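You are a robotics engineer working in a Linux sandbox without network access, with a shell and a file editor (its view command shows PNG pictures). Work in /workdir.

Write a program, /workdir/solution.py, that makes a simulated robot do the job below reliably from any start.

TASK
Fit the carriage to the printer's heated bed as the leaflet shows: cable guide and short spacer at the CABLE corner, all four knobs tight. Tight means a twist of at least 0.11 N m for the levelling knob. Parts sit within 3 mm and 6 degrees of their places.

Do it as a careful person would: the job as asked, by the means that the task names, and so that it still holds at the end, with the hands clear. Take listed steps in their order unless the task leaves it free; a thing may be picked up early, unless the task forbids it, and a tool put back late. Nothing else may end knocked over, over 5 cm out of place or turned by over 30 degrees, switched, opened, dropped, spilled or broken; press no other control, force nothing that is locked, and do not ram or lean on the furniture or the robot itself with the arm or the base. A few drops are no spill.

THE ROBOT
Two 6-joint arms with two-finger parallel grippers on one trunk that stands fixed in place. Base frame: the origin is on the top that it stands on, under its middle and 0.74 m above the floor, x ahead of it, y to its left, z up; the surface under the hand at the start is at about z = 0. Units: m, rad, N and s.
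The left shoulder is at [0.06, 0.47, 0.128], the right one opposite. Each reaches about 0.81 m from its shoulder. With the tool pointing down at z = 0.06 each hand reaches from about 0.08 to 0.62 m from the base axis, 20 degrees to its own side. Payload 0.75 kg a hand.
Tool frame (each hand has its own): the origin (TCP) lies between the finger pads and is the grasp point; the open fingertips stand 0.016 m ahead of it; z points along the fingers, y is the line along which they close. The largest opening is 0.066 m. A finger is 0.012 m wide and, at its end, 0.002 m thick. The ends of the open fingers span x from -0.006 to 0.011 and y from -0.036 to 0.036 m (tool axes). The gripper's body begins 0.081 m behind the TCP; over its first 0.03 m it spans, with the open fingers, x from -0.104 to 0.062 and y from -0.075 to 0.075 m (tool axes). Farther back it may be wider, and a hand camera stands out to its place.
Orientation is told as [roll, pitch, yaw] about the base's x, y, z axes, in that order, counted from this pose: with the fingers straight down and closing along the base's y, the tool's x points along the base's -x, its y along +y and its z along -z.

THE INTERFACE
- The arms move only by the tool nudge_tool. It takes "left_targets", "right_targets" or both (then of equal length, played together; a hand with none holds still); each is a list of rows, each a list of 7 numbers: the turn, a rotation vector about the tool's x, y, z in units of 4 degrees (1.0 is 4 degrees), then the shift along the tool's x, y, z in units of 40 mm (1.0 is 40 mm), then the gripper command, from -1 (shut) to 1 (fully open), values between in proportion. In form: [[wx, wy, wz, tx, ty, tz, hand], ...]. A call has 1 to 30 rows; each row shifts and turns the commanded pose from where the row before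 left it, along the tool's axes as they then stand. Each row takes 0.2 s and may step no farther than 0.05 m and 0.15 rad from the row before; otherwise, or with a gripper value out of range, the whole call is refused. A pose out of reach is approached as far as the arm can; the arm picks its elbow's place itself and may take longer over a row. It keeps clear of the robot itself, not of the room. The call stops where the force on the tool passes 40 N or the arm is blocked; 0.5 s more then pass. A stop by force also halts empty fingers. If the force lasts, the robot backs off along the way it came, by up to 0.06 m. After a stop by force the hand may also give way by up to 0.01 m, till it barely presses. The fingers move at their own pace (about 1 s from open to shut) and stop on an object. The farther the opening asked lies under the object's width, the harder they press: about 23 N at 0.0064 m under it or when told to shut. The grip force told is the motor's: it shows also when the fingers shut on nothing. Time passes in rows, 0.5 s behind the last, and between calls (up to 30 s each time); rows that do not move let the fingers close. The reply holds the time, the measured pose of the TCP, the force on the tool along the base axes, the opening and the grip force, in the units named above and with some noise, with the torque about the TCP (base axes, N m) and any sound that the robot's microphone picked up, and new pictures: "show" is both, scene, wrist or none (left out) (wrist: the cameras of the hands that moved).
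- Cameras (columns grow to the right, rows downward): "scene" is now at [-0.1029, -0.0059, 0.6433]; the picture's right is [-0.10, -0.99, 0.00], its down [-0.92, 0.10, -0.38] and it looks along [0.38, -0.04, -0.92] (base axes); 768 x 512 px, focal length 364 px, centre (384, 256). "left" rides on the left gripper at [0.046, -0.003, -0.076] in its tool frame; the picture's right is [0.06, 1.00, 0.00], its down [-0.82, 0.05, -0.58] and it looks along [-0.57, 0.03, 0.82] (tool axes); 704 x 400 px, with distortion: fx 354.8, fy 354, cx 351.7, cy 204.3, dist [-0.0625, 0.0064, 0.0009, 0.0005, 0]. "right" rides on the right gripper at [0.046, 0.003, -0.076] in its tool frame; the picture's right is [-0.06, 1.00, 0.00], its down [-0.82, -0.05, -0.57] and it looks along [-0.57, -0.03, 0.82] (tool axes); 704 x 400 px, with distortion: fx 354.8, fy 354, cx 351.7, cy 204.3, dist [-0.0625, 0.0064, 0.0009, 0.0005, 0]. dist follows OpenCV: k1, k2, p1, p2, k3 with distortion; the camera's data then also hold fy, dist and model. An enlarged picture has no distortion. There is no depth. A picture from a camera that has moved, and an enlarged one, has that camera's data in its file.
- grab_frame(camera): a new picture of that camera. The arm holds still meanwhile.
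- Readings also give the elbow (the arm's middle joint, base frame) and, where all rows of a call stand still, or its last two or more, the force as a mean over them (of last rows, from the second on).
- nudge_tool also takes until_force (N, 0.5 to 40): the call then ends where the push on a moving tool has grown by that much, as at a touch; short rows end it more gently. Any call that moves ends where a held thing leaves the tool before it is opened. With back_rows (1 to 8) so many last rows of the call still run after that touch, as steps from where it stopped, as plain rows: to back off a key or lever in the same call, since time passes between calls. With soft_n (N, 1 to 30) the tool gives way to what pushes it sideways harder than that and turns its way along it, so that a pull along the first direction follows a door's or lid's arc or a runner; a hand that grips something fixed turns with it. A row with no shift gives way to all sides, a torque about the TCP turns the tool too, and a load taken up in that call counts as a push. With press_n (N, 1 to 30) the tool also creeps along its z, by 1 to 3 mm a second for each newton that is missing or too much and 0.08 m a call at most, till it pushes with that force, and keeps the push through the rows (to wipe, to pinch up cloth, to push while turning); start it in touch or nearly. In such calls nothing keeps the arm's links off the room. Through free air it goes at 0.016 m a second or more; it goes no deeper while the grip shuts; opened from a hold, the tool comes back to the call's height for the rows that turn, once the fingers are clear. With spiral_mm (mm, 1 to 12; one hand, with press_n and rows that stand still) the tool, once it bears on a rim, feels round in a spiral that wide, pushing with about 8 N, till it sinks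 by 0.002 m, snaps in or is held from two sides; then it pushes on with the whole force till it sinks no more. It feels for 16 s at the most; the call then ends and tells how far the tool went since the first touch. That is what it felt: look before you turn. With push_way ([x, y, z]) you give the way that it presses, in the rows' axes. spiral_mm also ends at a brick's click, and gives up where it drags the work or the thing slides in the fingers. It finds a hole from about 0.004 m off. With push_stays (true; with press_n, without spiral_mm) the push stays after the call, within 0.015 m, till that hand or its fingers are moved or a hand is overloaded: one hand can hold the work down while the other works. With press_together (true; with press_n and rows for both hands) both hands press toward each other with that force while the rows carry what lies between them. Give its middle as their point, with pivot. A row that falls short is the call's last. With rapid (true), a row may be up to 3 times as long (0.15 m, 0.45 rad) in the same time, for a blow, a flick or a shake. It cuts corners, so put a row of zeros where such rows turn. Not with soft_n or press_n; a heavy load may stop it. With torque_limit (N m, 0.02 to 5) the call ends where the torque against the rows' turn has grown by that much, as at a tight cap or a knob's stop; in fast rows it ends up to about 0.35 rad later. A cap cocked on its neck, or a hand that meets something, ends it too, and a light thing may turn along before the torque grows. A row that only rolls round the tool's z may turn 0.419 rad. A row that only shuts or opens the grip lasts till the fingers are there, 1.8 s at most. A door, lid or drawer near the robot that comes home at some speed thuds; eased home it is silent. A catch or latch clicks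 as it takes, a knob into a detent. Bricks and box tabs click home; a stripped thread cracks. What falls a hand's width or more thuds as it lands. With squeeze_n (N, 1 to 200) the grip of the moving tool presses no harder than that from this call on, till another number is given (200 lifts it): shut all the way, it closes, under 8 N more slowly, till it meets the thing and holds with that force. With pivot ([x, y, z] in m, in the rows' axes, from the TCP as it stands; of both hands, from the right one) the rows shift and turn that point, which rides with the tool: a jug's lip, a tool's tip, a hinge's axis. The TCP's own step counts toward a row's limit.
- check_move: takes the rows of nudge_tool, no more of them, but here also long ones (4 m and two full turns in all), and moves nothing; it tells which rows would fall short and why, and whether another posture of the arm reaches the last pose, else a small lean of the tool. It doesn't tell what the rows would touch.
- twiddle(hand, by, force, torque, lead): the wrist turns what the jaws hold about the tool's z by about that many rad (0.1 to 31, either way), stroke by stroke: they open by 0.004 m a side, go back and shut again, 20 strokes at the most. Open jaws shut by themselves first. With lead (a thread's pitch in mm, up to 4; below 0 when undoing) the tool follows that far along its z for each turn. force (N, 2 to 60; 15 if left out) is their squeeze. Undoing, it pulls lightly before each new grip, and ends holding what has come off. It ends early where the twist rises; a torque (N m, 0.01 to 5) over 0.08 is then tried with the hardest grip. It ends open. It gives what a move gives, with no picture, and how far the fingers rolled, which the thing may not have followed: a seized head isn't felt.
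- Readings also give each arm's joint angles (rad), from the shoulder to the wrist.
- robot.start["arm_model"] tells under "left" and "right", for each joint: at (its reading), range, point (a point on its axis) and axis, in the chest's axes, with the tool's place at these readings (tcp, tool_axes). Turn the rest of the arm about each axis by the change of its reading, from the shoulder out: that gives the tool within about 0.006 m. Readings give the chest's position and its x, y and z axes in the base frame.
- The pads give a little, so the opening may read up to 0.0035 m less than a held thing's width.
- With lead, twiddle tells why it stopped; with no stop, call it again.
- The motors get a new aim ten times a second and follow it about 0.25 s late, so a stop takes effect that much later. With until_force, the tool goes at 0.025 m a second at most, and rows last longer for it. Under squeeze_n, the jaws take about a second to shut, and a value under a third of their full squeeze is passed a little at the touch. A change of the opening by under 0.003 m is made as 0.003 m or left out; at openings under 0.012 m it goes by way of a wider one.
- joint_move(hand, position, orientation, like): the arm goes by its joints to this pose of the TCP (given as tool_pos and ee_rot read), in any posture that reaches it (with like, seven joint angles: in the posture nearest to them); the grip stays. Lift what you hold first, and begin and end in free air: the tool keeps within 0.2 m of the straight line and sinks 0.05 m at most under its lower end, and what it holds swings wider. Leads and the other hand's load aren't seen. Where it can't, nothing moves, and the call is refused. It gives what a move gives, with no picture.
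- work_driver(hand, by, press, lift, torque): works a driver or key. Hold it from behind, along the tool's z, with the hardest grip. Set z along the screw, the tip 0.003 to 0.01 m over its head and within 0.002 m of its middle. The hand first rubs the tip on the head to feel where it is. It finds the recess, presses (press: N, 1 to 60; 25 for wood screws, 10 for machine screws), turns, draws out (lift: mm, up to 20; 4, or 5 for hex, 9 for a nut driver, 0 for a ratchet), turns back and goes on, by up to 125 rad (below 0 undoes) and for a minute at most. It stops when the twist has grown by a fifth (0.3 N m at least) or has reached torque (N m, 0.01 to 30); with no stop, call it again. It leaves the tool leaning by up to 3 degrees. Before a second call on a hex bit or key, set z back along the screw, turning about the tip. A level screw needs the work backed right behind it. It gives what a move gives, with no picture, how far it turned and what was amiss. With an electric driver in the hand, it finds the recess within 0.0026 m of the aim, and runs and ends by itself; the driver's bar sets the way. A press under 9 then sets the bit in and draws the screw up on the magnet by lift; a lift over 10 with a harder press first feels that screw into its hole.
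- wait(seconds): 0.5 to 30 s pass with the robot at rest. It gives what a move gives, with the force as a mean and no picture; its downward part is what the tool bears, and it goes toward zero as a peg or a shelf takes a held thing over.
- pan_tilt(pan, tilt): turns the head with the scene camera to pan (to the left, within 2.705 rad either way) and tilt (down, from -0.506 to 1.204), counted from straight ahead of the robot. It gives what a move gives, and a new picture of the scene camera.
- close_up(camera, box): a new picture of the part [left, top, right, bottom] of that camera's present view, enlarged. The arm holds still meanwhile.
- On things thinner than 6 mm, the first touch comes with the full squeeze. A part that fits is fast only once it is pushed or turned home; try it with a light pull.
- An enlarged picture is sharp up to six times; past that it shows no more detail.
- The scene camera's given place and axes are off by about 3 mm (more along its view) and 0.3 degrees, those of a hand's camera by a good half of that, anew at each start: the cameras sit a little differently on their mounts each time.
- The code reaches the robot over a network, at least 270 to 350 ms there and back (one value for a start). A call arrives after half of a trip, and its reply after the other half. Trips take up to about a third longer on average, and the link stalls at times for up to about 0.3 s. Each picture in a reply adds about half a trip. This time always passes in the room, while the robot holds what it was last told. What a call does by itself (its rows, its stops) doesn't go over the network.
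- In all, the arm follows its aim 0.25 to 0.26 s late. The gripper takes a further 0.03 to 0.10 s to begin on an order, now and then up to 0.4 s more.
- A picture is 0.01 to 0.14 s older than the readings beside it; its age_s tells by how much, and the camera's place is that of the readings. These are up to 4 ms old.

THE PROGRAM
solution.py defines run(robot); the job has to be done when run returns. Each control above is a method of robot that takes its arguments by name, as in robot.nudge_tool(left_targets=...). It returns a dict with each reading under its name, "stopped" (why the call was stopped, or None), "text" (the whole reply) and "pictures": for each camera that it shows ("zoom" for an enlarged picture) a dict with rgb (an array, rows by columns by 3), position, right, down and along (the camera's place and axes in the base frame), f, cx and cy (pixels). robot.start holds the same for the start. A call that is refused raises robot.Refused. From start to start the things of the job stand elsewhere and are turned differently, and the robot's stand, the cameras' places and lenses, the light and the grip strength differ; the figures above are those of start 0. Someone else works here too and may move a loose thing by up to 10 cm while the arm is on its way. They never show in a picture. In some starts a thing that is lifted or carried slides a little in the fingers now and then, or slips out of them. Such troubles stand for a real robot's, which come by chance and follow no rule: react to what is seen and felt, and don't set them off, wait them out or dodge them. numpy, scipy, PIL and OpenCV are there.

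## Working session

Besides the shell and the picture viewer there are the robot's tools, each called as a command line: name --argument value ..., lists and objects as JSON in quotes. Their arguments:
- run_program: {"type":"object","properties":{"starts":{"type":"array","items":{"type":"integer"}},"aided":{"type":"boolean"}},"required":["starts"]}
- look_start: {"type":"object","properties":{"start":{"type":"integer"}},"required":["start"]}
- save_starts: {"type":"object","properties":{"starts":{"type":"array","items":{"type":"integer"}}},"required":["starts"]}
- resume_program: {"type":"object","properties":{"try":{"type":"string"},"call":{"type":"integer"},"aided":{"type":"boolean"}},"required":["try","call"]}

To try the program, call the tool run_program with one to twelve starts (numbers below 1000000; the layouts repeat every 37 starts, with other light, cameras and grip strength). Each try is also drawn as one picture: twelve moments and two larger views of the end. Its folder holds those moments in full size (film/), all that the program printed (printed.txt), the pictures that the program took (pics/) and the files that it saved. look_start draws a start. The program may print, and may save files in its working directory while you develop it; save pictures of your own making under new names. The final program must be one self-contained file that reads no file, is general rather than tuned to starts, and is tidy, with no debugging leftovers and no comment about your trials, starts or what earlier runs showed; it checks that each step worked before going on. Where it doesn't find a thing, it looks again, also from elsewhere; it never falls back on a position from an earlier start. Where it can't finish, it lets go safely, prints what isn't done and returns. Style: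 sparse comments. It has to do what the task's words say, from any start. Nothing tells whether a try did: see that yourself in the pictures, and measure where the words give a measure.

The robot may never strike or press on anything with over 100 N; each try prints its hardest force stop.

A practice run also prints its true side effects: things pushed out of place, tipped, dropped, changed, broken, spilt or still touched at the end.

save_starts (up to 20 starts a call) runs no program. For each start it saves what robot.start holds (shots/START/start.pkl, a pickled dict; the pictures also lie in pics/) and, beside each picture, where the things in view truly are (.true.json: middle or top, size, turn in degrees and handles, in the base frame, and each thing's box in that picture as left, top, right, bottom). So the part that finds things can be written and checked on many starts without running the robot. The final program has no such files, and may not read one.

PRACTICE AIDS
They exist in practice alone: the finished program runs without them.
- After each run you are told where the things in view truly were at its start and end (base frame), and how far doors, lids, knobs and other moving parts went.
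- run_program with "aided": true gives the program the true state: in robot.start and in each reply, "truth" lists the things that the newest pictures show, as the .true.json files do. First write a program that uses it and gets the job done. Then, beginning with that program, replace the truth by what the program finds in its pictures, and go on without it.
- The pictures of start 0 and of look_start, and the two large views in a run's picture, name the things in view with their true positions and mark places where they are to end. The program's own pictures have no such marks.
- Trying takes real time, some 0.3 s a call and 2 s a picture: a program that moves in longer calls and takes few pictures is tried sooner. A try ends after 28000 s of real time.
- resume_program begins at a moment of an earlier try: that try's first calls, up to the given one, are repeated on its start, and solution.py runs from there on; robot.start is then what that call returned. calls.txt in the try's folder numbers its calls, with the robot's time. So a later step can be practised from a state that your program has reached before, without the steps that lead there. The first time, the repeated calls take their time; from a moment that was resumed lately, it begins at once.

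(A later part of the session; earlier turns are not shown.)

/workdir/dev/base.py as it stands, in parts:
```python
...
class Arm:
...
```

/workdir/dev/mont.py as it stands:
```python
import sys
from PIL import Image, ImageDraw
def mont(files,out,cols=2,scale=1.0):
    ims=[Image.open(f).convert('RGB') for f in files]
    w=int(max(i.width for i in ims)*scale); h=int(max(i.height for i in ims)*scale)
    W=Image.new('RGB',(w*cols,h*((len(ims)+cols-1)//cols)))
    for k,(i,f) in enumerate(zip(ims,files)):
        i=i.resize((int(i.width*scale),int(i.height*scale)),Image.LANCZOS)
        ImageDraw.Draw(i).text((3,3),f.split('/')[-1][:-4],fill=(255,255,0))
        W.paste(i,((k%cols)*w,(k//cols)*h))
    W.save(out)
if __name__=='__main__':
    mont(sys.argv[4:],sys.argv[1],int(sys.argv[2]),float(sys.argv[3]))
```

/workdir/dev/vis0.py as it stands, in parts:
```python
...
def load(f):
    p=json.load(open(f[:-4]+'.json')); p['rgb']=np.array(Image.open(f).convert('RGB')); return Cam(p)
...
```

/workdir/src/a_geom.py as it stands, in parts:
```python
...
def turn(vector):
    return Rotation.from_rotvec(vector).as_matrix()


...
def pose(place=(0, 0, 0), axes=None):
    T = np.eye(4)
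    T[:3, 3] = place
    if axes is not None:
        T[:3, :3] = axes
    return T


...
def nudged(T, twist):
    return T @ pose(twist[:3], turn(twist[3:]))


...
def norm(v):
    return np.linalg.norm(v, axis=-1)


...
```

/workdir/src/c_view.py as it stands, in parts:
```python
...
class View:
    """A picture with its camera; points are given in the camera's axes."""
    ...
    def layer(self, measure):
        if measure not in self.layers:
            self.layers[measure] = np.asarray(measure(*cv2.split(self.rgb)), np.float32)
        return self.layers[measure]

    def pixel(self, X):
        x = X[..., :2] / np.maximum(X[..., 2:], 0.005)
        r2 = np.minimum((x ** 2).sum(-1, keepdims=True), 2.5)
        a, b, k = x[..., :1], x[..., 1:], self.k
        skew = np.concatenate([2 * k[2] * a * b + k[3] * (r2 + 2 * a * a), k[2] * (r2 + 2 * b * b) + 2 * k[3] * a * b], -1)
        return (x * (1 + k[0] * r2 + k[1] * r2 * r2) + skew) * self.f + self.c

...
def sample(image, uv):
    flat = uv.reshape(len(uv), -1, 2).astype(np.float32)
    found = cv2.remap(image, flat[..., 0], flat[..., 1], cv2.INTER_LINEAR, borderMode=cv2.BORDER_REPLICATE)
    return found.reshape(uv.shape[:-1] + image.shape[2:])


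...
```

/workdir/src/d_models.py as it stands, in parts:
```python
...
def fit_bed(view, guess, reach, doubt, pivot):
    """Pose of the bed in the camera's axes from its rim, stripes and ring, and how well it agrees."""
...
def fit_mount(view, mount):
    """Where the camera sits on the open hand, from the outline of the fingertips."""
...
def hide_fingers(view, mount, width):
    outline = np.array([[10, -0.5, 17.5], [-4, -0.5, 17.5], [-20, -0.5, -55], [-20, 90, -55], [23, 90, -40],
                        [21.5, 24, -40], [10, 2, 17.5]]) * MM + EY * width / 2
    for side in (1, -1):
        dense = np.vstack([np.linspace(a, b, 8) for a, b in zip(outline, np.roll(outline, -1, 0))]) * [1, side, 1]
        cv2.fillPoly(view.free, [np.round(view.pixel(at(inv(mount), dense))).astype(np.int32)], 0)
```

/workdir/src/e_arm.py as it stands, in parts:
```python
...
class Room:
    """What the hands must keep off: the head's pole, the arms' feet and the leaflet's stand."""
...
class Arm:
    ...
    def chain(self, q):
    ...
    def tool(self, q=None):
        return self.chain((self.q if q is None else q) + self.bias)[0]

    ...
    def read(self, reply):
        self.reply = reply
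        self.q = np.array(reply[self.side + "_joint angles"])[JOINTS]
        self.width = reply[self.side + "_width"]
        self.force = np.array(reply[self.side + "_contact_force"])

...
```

```bash
cd /workdir; cat dev/g3.py dev/g4.py dev/e4.py; cat shots/0/pics/*scene.true.json | head -c 3500; ls shots/0 shots/0/pics
```

```text
from dims import *
from g1 import overlay
tiles=[]
name='levelling knob'
K=Kind(Shape([disc(19.6,5.5,14,top=19),disc(8,0,6)]),reddish,Shape([disc(18.8,13.9,14,sides=48)],[(0,0,13.3,2.05),(0,0,14,2.8)],2.5))
for s in (0,1,2,7,8,11):
    L=pickle.load(open(f'/workdir/runs/006_start{s}/log.pkl','rb'))
    kn=[o for t in L if t[0]=='scene' for o in t[4]['truth'] if o['name']==name]
    for t in L:
        if t[0]=='z'+name:
            pic=t[4]['pictures']['zoom']; v=View(pic)
            m=(v.layer(reddish)>0.7)
            n,lab,st,cen=cv2.connectedComponentsWithStats(m.astype(np.uint8))
            ok=[i for i in range(1,n) if st[i,4]>12000]
            i=min(ok,key=lambda i:norm(cen[i]-[352,198])); c=v.ground(cen[i],0.018); res=[]
            for w in [0*EX]+[turn(EZ*k*np.pi/2)@EX*0.4 for k in range(4)]:
                R=turn(w); T,sc=fit_part(v,K,inv(v.pose)@pose(c-R@[0,0,0.012],R),0.005,(0.02,0.4)); res.append((T,sc,overlap(v,K,T)))
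            T,sc,_=max(res,key=lambda r:r[1]+2*r[2]); W=v.pose@T
            print(s,np.array([r[1] for r in res]),np.array([r[2] for r in res]),np.round([np.degrees(angle((v.pose@r[0])[:3,2],EZ)) for r in res]),W[:3,3]*1e3,round(np.degrees(angle(W[:3,2],EZ)),1),max(o['tilt'] for o in kn)); tiles.append(overlay(v,T,K.face,330))
Image.fromarray(np.vstack([np.hstack(tiles[i:i+3]) for i in (0,3)])).save('/tmp/m1.png')
from dims import *
from g1 import overlay
def carriage(p):
    t,px,py,ax,ay,hw,bx,by,bz,wr,wz,wt,wr2,rh,wx,wy=p
    s=[box(-px,px,-py,py,0,t),box(-bx,bx,-by,by,t-1,bz)]; b=[]
    for i in(1,-1):
        for j in(1,-1):
            o=np.array([[ax,py],[px-12,ay-9],[px,ay],[75+hw*.53,75-hw*.85],[75-hw*.53,75+hw*.85]])
            o=np.array([[ax,py],[px,ay],[75+hw*.53,75-hw*.85],[75-hw*.53,75+hw*.85]])*[i,j]
            s+=[slab(o[::i*j],0,t),disc(9,0,t,75*i,75*j,sides=24),disc(wr,t+2,wz,wx*i,wy*j,sides=24),disc(wr,wz,wt,wx*i,wy*j,top=wr2,sides=24)]
            b.append((75*i,75*j,t-0.8,rh))
    return Shape(s,b,3)
p0=[3,36,52,22,35,7,9,22,20,12.2,8,12,9,2.5,23,40]
K=Kind(carriage(p0),cool); data=[]
for s in (0,1,2,7,8,11):
    L=pickle.load(open(f'/workdir/runs/006_start{s}/log.pkl','rb'))
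    o=[o for t in L if t[0]=='scene' for o in t[4]['truth'] if o['name']=='bed carriage'][0]
    pic=[t for t in L if t[0]=='zcarr'][0][4]['pictures']['zoom']; v=View(pic)
    T,sc=fit_part(v,K,inv(v.pose)@pose([*o['centre'][:2],0.008],turn(EZ*np.radians(o['yaw']))),0.01,(0.01,0.02)); W=v.pose@T
    print(s,sc,W[:3,3]*1e3,np.degrees(heading(W)),o['centre'],o['yaw'],o['tilt']); data.append((pic,T))
import json
for f in('028_zoom',):
    pic=json.load(open(f'/workdir/runs/004_start12/pics/{f}.json')); pic['rgb']=np.array(Image.open(f'/workdir/runs/004_start12/pics/{f}.png').convert('RGB')); v=View(pic)
    o=[o for o in json.load(open('/workdir/shots/12/pics/000_scene.true.json'))['things'] if o['name']=='bed carriage'][0]
    T,sc=max([fit_part(v,K,inv(v.pose)@pose(np.r_[o['centre'][:2],0.008]+d,turn(EZ*np.radians(o['yaw']))),0.012,(0.02,0.1)) for d in np.array([[0,0,0],[1,0,0],[-1,0,0],[0,1,0],[0,-1,0]])*0.01],key=lambda r:r[1]); print(sc); data+=[(pic,T)]*2
p,views,Ts=refine(carriage,p0,cool,data,range(16),3,0.6,(0.01,0.05))
tiles=[overlay(v,T,carriage(p),700) for v,T in zip(views,Ts)]
Image.fromarray(np.hstack([tiles[1],tiles[-1]])).save('/tmp/m2.png')
def slim(r):
    return {k:v for k,v in r.items()}
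def run(robot):
    t0=time.time()
    T=robot.start['truth']; get=lambda n:[o for o in T if o['name']==n]
    L=Arm(robot,'left'); Rr=Arm(robot,'right'); LOG.append(('start','left',L.cp,L.cR,robot.start))
    b=get('heated bed')[0]; bed=np.array(b['centre']); bed[2]=0
    Rr.go([0.28,-0.47,0.2],yawR(0.),show='wrist',tag='park'); L.go([0.28,0.47,0.2],yawR(0.),show='wrist',tag='park')
    r=robot.pan_tilt(pan=0.0,tilt=1.15); LOG.append(('scene',None,None,None,r)); T=r['truth']
    sc=r['pictures']['scene']
    def pj(P):
        d=np.array(P)-sc['position']; z=d@sc['along']; return [sc['cx']+sc['f']*(d@sc['right'])/z,sc['cy']+sc['f']*(d@sc['down'])/z]
    def zoom(cam,c,w,tag):
        h=w*(2/3 if cam=='scene' else 400/704)
        LOG.append((tag,cam,None,None,robot.close_up(camera=cam,box=[int(c[0]-w/2),int(c[1]-h/2),int(c[0]+w/2),int(c[1]+h/2)])))
    zoom('scene',pj(bed),210,'zbed'); zoom('scene',pj(get('bed carriage')[0]['centre']),210,'zcarr')
    zoom('scene',pj([0.3,0.26,0]),290,'ztile'); zoom('scene',pj([0.08,0.24,0]),290,'ztile')
    zoom('scene',pj(get('cable guide')[0]['centre']),128,'zguide')
    rng=np.random.default_rng(1)
    A=L; K=Kin(robot.start,'left')
    for o,yaws in [(get('cable guide')[0],(0,-1.6,-3.0)),(get('short spacer')[0],(-0.8,)),(get('long spacer')[0],(-0.8,)),(max(get('levelling knob'),key=lambda o:o['tilt']),(-1.2,))]:
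        for y in yaws:
            c=o['centre']; A.go([c[0],c[1],0.115],yawR(y)); A.go([c[0],c[1],0.075],show='wrist',tag=o['name']); zoom('left',[352,100],300,'z'+o['name'])
    A.go([0.2,0.2,0.12],yawR(-0.8))
    A.go(bed+[-0.03,0.06,0.13],yawR(-0.8)); A.go(bed+[-0.03,0.06,0.09],tag='pre',hold=2)
    q0=K.ik(A.cp,A.cR,A.q[IX]); J=K.fk(q0,True)[2]
    def play(qs,tag,**kw):
        rows=[]
        for q in qs: rows+=A.rows(*K.fk(q),1.0,n=1)
        r=robot.nudge_tool(left_targets=rows,**kw); A.read(r); LOG.append((tag,'left',A.cp,A.cR,r))
    amp=np.array([20,0,30,40,-30,0])*1e-3; amd=np.array([12,0,18,24,15,0])*1e-3
    for m in 'CEFDG':
        for i in range(12):
            d=np.r_[rng.uniform(-2,2,2)*1e-3,0,0,0,0]; q=q0+np.linalg.solve(J,d); q[1]=q0[1]
            if m=='C': qs=[q-amp,q-amp,q-amp/2,q,q]
            if m=='E': qs=[q-amp*1.5,q-amp*1.5,q,q]
            if m=='F': qs=[q-amp,q-amp,q-amp*.6,q-amp*.35,q-amp*.2,q-amp*.1,q-amp*.03,q,q]
            if m=='D': qs=[q+amd*(-1)**k*(1-k/10)*1.5 for k in range(11)]
            if m=='G': qs=[q+amd*(-1)**(k//2)*(1-(k//2)/8) for k in range(17)]
            play(qs,m,**({'show':'wrist'} if m=='C' else {}))
    for i in range(3):
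        r=robot.wait(seconds=2); LOG.append(('wait','left',A.cp,A.cR,r))
    for d in ([0,0,0.02],[0.03,0,0.02],[0.03,0.03,0.01],[0.031,0.03,0.01]):
        p=A.cp+d; r=robot.joint_move(hand='left',position=list(p),orientation=[0,0,-0.8]); print('jm',r['time_s'],(np.array(r['left_tool_pos'])-p)*1e3,r['left_ee_rot'],r['text'].split('\n')[0])
    for w in (0.4,-0.35,-0.52):
        r=robot.nudge_tool(left_targets=[[0,0,0,0,0,0,w]],show='wrist'); print(w,r['left_width'],r['time_s']); LOG.append(('width','left',None,None,r))
    print('total',time.time()-t0)
    dump()
{"time_s": 0.0, "things": [{"name": "heated bed", "centre": [0.213, 0.011, 0.019], "size": [0.2, 0.2, 0.038], "yaw": -85.0, "tilt": 0, "foot_top_z": [0.0, 0.038], "box": [303, 181, 420, 289]}, {"name": "cable guide", "centre": [0.324, 0.37, 0.015], "size": [0.018, 0.049, 0.019], "yaw": 154.0, "tilt": 16, "foot_top_z": [-0.001, 0.03], "box": [168, 189, 190, 203]}, {"name": "short spacer", "centre": [0.227, 0.368, 0.015], "size": [0.016, 0.015, 0.014], "yaw": 112.0, "tilt": 0, "foot_top_z": [0.008, 0.022], "box": [165, 234, 177, 244]}, {"name": "long spacer", "centre": [0.234, 0.304, 0.017], "size": [0.016, 0.015, 0.018], "yaw": -79.0, "tilt": 0, "foot_top_z": [0.008, 0.026], "box": [198, 226, 211, 238]}, {"name": "long spacer", "centre": [0.243, 0.215, 0.017], "size": [0.016, 0.015, 0.018], "yaw": -1.0, "tilt": 0, "foot_top_z": [0.008, 0.026], "box": [246, 218, 258, 229]}, {"name": "long spacer", "centre": [0.22, 0.185, 0.017], "size": [0.016, 0.015, 0.018], "yaw": -92.0, "tilt": 0, "foot_top_z": [0.008, 0.026], "box": [262, 227, 273, 238]}, {"name": "bed carriage", "centre": [0.225, -0.272, 0.018], "size": [0.168, 0.168, 0.02], "yaw": 85.0, "tilt": 0, "foot_top_z": [0.008, 0.028], "box": [456, 175, 551, 251]},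 {"name": "levelling knob", "centre": [0.161, 0.343, 0.015], "size": [0.04, 0.04, 0.014], "yaw": -92.0, "tilt": 0, "foot_top_z": [0.008, 0.022], "box": [167, 259, 192, 281]}, {"name": "levelling knob", "centre": [0.118, 0.269, 0.013], "size": [0.04, 0.04, 0.014], "yaw": 28.0, "tilt": 32, "foot_top_z": [-0.007, 0.033], "box": [207, 278, 232, 301]}, {"name": "levelling knob", "centre": [0.167, 0.17, 0.015], "size": [0.04, 0.04, 0.014], "yaw": 112.0, "tilt": 0, "foot_top_z": [0.008, 0.022], "box": [264, 247, 287, 269]}, {"name": "levelling knob", "centre": [0.301, 0.21, 0.015], "size": [0.04, 0.04, 0.014], "yaw": 15.0, "tilt": 0, "foot_top_z": [0.008, 0.022], "box": [245, 188, 266, 207]}, {"name": "model kit box", "centre": [0.52, -0.43, 0.035], "size": [0.24, 0.15, 0.07], "yaw": -96.0, "tilt": 0, "foot_top_z": [0.0, 0.07], "box": [487, 47, 614, 123]}, {"name": "spacer board", "centre": [0.223, 0.266, 0.006], "size": [0.22, 0.2, 0.012], "yaw": -92.0, "tilt": 0, "foot_top_z": [0.0, 0.012], "box": [161, 190, 287, 292]}, {"name": "carriage board", "centre": [0.235, -0.231, 0.004], "size": [0.19, 0.2, 0.008], "yaw": -87.0, "tilt": 0, "foot_top_z": [0.0, 0.008], "box": [423, 163, 540, 264]}, {"name": "leaflet", "centre": [0.485, -0.055, 0.133], "size": [0.42, 0.193, 0.265], "yaw": -99.0, "tilt": 0, "foot_top_z": [0.0, 0.265], "box": [257, 0, 506, 160]}]}shots/0:
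pics
start.pkl

shots/0/pics:
000_left.json
000_left.png
000_left.true.json
000_right.json
000_right.png
000_right.true.json
000_scene.json
000_scene.png
000_scene.true.json
```

```bash
cd /workdir; P=runs/006_start0/pics; python3 dev/mont.py /tmp/m1.png 3 0.7 $P/004_zoom.png $P/005_zoom.png $P/006_zoom.png $P/010_left.png $P/030_left.png $P/036_left.png; cat runs/006_start0/calls.txt | head -20; cat runs/006_start0/printed.txt | head -30
```

```text
1 1.5 s nudge_tool
2 3.5 s nudge_tool
3 5.1 s pan_tilt
4 5.7 s close_up
5 6.2 s close_up
6 6.7 s close_up
7 7.2 s close_up
8 7.7 s close_up
9 9.8 s nudge_tool
10 11.0 s nudge_tool
11 11.6 s close_up
12 15.4 s nudge_tool
13 16.7 s nudge_tool
14 17.2 s close_up
15 20.6 s nudge_tool
16 21.8 s nudge_tool
17 22.4 s close_up
18 27.2 s nudge_tool
19 28.4 s nudge_tool
20 28.9 s close_up
jm 214.9 [ -1.7727   3.6158 -19.1624] [0.023, 0.035, -0.801] time_s: 214.9
jm 216.0 [-3.0727  2.8158 -6.4624] [0.009, 0.011, -0.801] time_s: 216.0
jm 217.2 [ -1.4727   0.4158 -14.7624] [0.016, 0.033, -0.801] time_s: 217.2
jm 218.3 [ -1.3727   1.6158 -15.3624] [0.018, 0.033, -0.801] time_s: 218.3
0.4 0.046 219.5
-0.35 0.0211 221.2
-0.52 0.016 222.4
total 285.63684725761414
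```

View /tmp/m1.png

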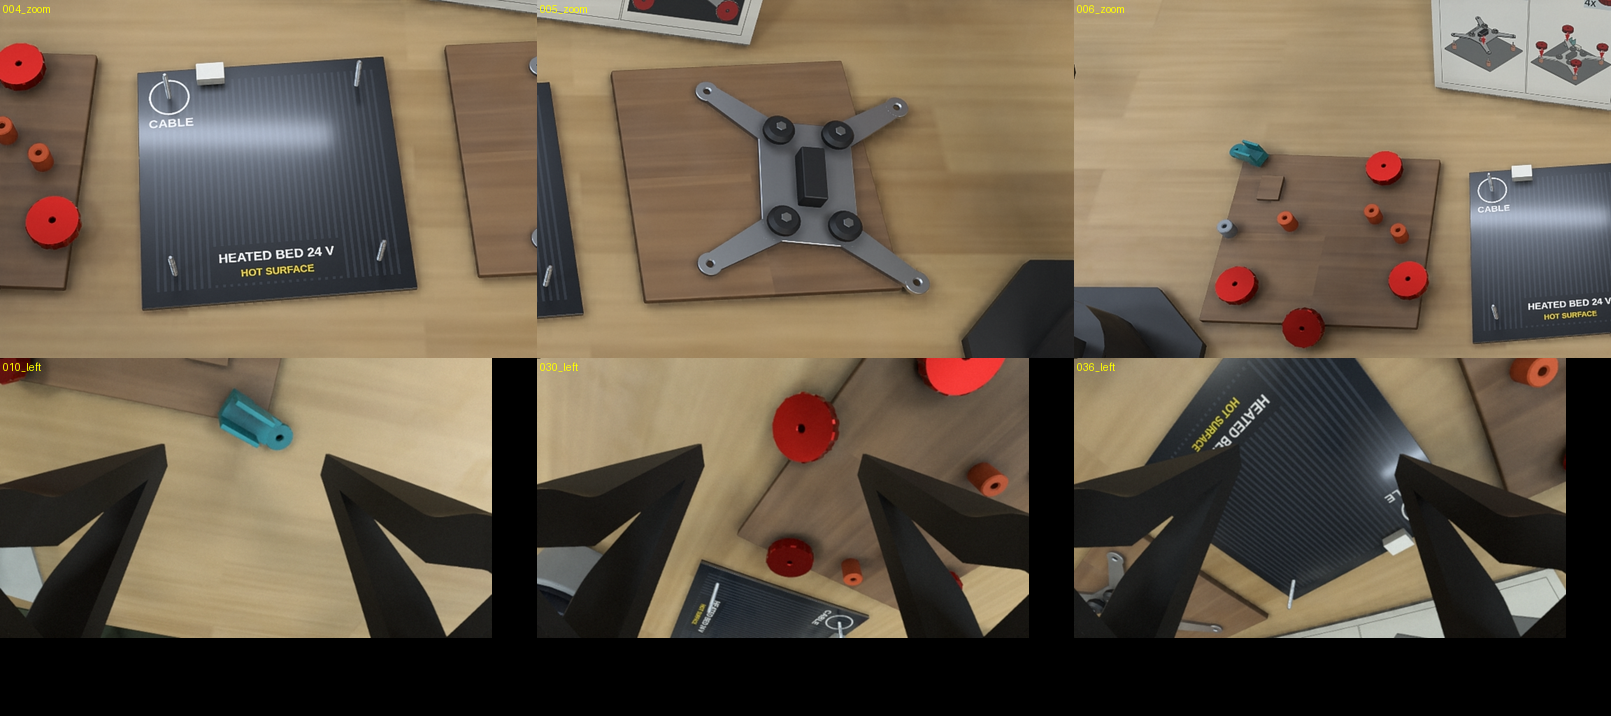

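```bash
cd /workdir/dev; cat > r1.py <<'E'
from lib import *
for s in range(20):
    st=pickle.load(open(f'/workdir/shots/{s}/start.pkl','rb'))
    th=json.load(open(f'/workdir/shots/{s}/pics/000_scene.true.json'))['things']
    b=[o for o in th if o['name']=='heated bed'][0]; B=pose([*b['centre'][:2],0],turn(EZ*np.radians(b['yaw'])))
    sh=[np.array(st['arm_model'][k]['point'])[1]+st['chest position'] for k in('left','right')]
    d=lambda p:[norm((p-x)[:2]) for x in sh]
    S=at(B,SCREWS); G=at(B,[[.072,0,0],[-.072,0,0],[0,.078,0],[0,-.078,0],[0,0,0]])
    print(s,b['centre'][:2],b['yaw'],'L',np.array([d(p)[0] for p in S]),'R',np.array([d(p)[1] for p in S]),'gaps',np.array([max(d(p)) for p in G]),'pole',round(min(norm(S[:,:2]-[.02,0])),3))
print(sh)
E
python3 r1.py
```

```text
0 [0.213, 0.011] -85.0 L [0.438 0.577 0.547 0.397] R [0.604 0.475 0.409 0.554] gaps [0.554 0.572 0.54  0.48  0.505] pole 0.137
1 [0.305, 0.029] -85.0 L [0.477 0.605 0.551 0.407] R [0.659 0.54  0.454 0.59 ] gaps [0.571 0.619 0.6   0.52  0.556] pole 0.223
2 [0.244, -0.032] -91.0 L [0.501 0.633 0.586 0.44 ] R [0.574 0.444 0.38  0.526] gaps [0.602 0.542 0.567 0.512 0.535] pole 0.157
3 [0.243, 0.022] -93.0 L [0.459 0.585 0.529 0.386] R [0.621 0.485 0.434 0.582] gaps [0.55  0.594 0.553 0.507 0.525] pole 0.152
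4 [0.325, -0.08] -90.0 L [0.584 0.712 0.653 0.512] R [0.576 0.464 0.368 0.502] gaps [0.676 0.547 0.648 0.581 0.611] pole 0.23
5 [0.29, 0.057] -84.0 L [0.444 0.573 0.522 0.376] R [0.678 0.556 0.473 0.612] gaps [0.54  0.638 0.617 0.541 0.575] pole 0.205
6 [0.284, -0.047] -92.0 L [0.537 0.664 0.607 0.465] R [0.58  0.455 0.38  0.523] gaps [0.629 0.544 0.601 0.535 0.563] pole 0.194
7 [0.277, -0.035] -89.0 L [0.518 0.649 0.599 0.454] R [0.588 0.465 0.386 0.528] gaps [0.617 0.551 0.584 0.525 0.55 ] pole 0.185
8 [0.231, 0.005] -93.0 L [0.467 0.595 0.544 0.399] R [0.6   0.464 0.414 0.563] gaps [0.562 0.574 0.533 0.488 0.505] pole 0.148
9 [0.308, -0.026] -88.0 L [0.527 0.655 0.6   0.457] R [0.612 0.494 0.406 0.544] gaps [0.621 0.571 0.591 0.527 0.555] pole 0.215
10 [0.309, -0.084] 1.0 L [0.51  0.576 0.707 0.654] R [0.491 0.564 0.451 0.356] gaps [0.639 0.583 0.536 0.68  0.607] pole 0.213
11 [0.274, -0.044] -90.0 L [0.526 0.656 0.605 0.46 ] R [0.578 0.455 0.378 0.52 ] gaps [0.624 0.542 0.591 0.532 0.557] pole 0.182
12 [0.222, 0.016] -84.0 L [0.437 0.575 0.545 0.396] R [0.613 0.485 0.414 0.558] gaps [0.552 0.578 0.549 0.485 0.512] pole 0.145
13 [0.226, 0.023] -90.0 L [0.443 0.575 0.53  0.383] R [0.617 0.482 0.428 0.575] gaps [0.545 0.589 0.55  0.501 0.52 ] pole 0.141
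14 [0.324, -0.086] 169.0 L [0.72  0.64  0.511 0.609] R [0.439 0.369 0.515 0.566] gaps [0.576 0.661 0.68  0.555 0.615] pole 0.245
15 [0.216, 0.001] -87.0 L [0.451 0.589 0.554 0.406] R [0.595 0.464 0.401 0.547] gaps [0.564 0.564 0.529 0.48  0.496] pole 0.138
16 [0.275, -0.03] -90.0 L [0.515 0.644 0.592 0.448] R [0.591 0.466 0.391 0.534] gaps [0.611 0.555 0.58  0.519 0.544] pole 0.186
17 [0.22, -0.023] -85.0 L [0.471 0.611 0.582 0.432] R [0.575 0.449 0.377 0.521] gaps [0.589 0.541 0.541 0.507 0.518] pole 0.127
18 [0.349, 0.011] -92.0 L [0.533 0.647 0.572 0.439] R [0.664 0.542 0.46  0.599] gaps [0.603 0.625 0.603 0.528 0.561] pole 0.259
19 [0.218, 0.005] -1.0 L [0.398 0.456 0.589 0.545] R [0.558 0.597 0.461 0.41 ] gaps [0.527 0.484 0.575 0.565 0.501] pole 0.14
[array([0.06 , 0.47 , 0.128]), array([ 0.06 , -0.47 ,  0.128])]
```

```bash
cd /workdir/dev; cat > c1.py <<'E'
from lib import *
class Fake: pass
SLACK=np.radians([1.5,1,1.2,4,2.5,4])
def contrast(view,T):
    p,_,out=RIM
    uv=[view.pixel(at(T,p+s*out)) for s in(-0.007,0.007)]
    seen=np.minimum(*[sample(view.free,u) for u in uv])
    a,b=[sample(view.layer(cool),u) for u in uv]
    return ((a-b)*seen).sum()/(seen.sum()+30)
rng=np.random.default_rng(0)
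for s in (0,12,8,17,19,3):
    L=pickle.load(open(f'/workdir/runs/005_start{s}/log.pkl','rb'))
    rb=Fake(); rb.start=L[0][4]; room=Room()
    b=[o for o in L[0][4]['truth'] if o['name']=='heated bed'][0]; B=pose([*b['centre'][:2],0],turn(EZ*np.radians(b['yaw'])))
    B=nudged(B,[.003,-.002,0,0,0,.01])
    for side in('left','right'):
        arm=Arm(rb,side,room); v=View(rb.start['pictures'][side]); arm.mount,ag=fit_mount(v,arm.mount)
        out=[]
        for tag,sd,cp,cR,r in L:
            if tag!='bed' or sd!=side: continue
            arm.read(r); view=View(r['pictures'][side]); hide_fingers(view,arm.mount,arm.width)
            t=time.time()
            gs=[inv(arm.chain(arm.q+d)[0]@arm.mount)@B for d in rng.normal(size=(300,6))*SLACK]
            gs.sort(key=lambda T:-contrast(view,T)); t1=time.time()-t
            pivot=at(inv(arm.mount),[0,0,-0.03])
            res=[fit_bed(view,g,0.015,(0.01,0.06),pivot) for g in gs[:3]]
            out.append(f'{arm.tool()[2,3]:.2f}:'+'/'.join(f'{sum(a):.1f}' for T,a in res))
        print(s,side,round(ag,2),round(t1,2),round(time.time()-t,2),' '.join(out))
E
python3 c1.py
```

```text
0 left 0.91 0.08 0.16 0.12:2.4/2.4/2.4 0.08:1.9/1.9/1.9 0.10:2.4/2.4/2.4 0.08:2.7/2.7/2.7 0.13:2.5/2.5/2.5 0.08:2.4/2.4/2.4 0.12:1.9/1.9/1.9 0.08:2.1/2.1/2.1 0.10:2.7/2.7/2.7 0.10:2.7/2.7/2.7 0.11:2.5/2.5/2.5 0.13:2.7/2.6/2.6
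0 right 0.86 0.08 0.16 0.12:2.6/2.6/2.6 0.08:2.6/2.7/2.7 0.09:2.6/2.6/2.6 0.07:1.1/1.1/1.9 0.12:2.1/2.1/2.1 0.08:2.6/2.6/2.6 0.12:2.5/2.5/2.5 0.07:2.2/2.2/2.2 0.10:2.7/2.7/2.7 0.10:1.9/1.9/1.9 0.10:1.9/1.9/1.9 0.13:2.6/2.6/2.6
12 left 0.91 0.08 0.16 0.12:2.6/2.6/2.6 0.08:2.3/2.3/2.3 0.09:2.5/2.5/2.5 0.08:2.8/2.8/2.8 0.13:2.7/2.7/2.7 0.08:2.5/2.5/2.5 0.12:1.9/1.9/1.9 0.08:2.0/2.5/1.0 0.10:2.7/2.7/2.7 0.10:2.7/2.7/2.6 0.11:2.7/2.6/2.7 0.13:2.6/2.6/2.6
12 right 0.89 0.08 0.17 0.12:2.6/2.6/2.6 0.08:2.7/2.7/2.7 0.10:2.7/2.7/2.7 0.08:1.9/1.1/1.9 0.13:2.3/2.3/2.3 0.09:2.7/2.7/2.7 0.12:2.7/2.7/2.7 0.09:2.5/2.5/2.4 0.11:2.7/2.7/2.7 0.11:1.9/1.9/1.9 0.11:1.9/1.9/1.9 0.13:2.7/2.7/2.7
8 left 0.92 0.07 0.16 0.12:2.5/2.5/2.5 0.08:2.4/2.4/2.4 0.09:2.6/2.6/2.6 0.07:2.7/2.7/2.6 0.13:2.7/2.7/2.7 0.08:2.5/2.5/2.5 0.12:1.8/1.8/1.8 0.08:2.4/2.3/2.3 0.10:2.8/2.8/2.8 0.10:2.7/2.7/2.7 0.11:2.7/2.7/2.7 0.13:2.7/2.7/2.7
8 right 0.86 0.08 0.17 0.12:2.6/2.6/2.6 0.08:2.6/2.6/2.6 0.10:2.6/2.6/2.6 0.08:1.7/1.7/1.7 0.13:2.8/2.8/2.7 0.09:2.5/2.5/2.5 0.13:2.8/2.8/2.8 0.08:2.5/2.5/2.5 0.11:2.7/2.7/2.7 0.11:1.9/1.9/1.9 0.11:1.9/1.9/1.9 0.14:2.6/2.7/2.6
17 left 0.92 0.08 0.15 0.12:2.4/2.4/2.4 0.08:1.9/1.9/1.9 0.09:2.3/2.3/2.3 0.07:2.7/1.6/2.7 0.12:2.7/2.7/2.7 0.08:2.5/2.5/1.3 0.12:2.5/2.5/2.5 0.08:2.6/2.6/2.6 0.10:2.7/2.7/2.7 0.10:2.7/2.7/2.6 0.11:2.6/2.6/2.6 0.13:2.6/2.6/2.6
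17 right 0.89 0.08 0.16 0.12:2.6/2.6/2.6 0.09:2.6/2.6/2.6 0.10:2.6/2.6/2.6 0.08:1.9/1.9/1.9 0.13:2.2/2.2/2.2 0.09:2.6/2.6/2.6 0.12:2.7/2.7/2.7 0.09:2.2/2.2/2.2 0.11:2.7/2.7/2.7 0.11:1.9/1.9/1.9 0.12:1.9/1.9/1.9 0.14:2.6/2.6/2.6
19 left 0.92 0.08 0.16 0.12:2.7/2.7/2.7 0.08:2.7/2.7/2.7 0.09:2.7/2.7/2.6 0.07:2.5/2.5/2.5 0.13:2.3/2.3/2.3 0.08:2.3/2.3/2.3 0.12:2.6/2.6/2.6 0.08:2.6/2.6/2.6 0.10:1.9/1.9/1.9 0.10:2.5/2.5/2.5 0.11:2.5/1.0/2.5 0.13:2.6/2.6/2.6
19 right 0.88 0.08 0.16 0.12:1.9/1.9/1.9 0.08:1.9/1.9/1.9 0.09:1.9/1.9/1.9 0.07:2.3/2.3/2.4 0.12:2.5/2.5/2.5 0.08:1.9/1.9/1.9 0.12:2.6/2.6/2.6 0.08:2.5/2.5/2.5 0.10:1.8/1.8/1.8 0.10:1.9/1.9/1.9 0.10:1.8/1.8/1.8 0.13:1.9/1.9/1.9
3 left 0.92 0.08 0.17 0.12:1.9/1.9/1.9 0.08:1.9/1.9/1.9 0.09:1.9/1.9/1.9 0.08:2.7/2.7/2.7 0.13:2.7/2.7/2.7 0.08:2.4/2.3/2.4 0.12:1.9/1.9/1.9 0.08:2.6/2.6/2.1 0.11:2.6/1.0/2.6 0.11:2.7/2.7/2.7 0.11:1.9/1.9/1.9 0.13:2.5/2.5/2.5
3 right 0.92 0.08 0.15 0.12:2.7/2.7/2.7 0.08:2.6/2.6/2.6 0.10:2.7/2.7/2.7 0.08:1.8/1.8/1.8 0.13:2.5/2.5/2.4 0.08:2.5/2.5/2.5 0.12:2.7/2.7/2.7 0.08:2.7/2.7/2.0 0.11:2.7/1.3/2.7 0.11:1.9/1.9/1.9 0.11:1.9/1.9/1.9 0.13:2.6/2.6/2.6
```

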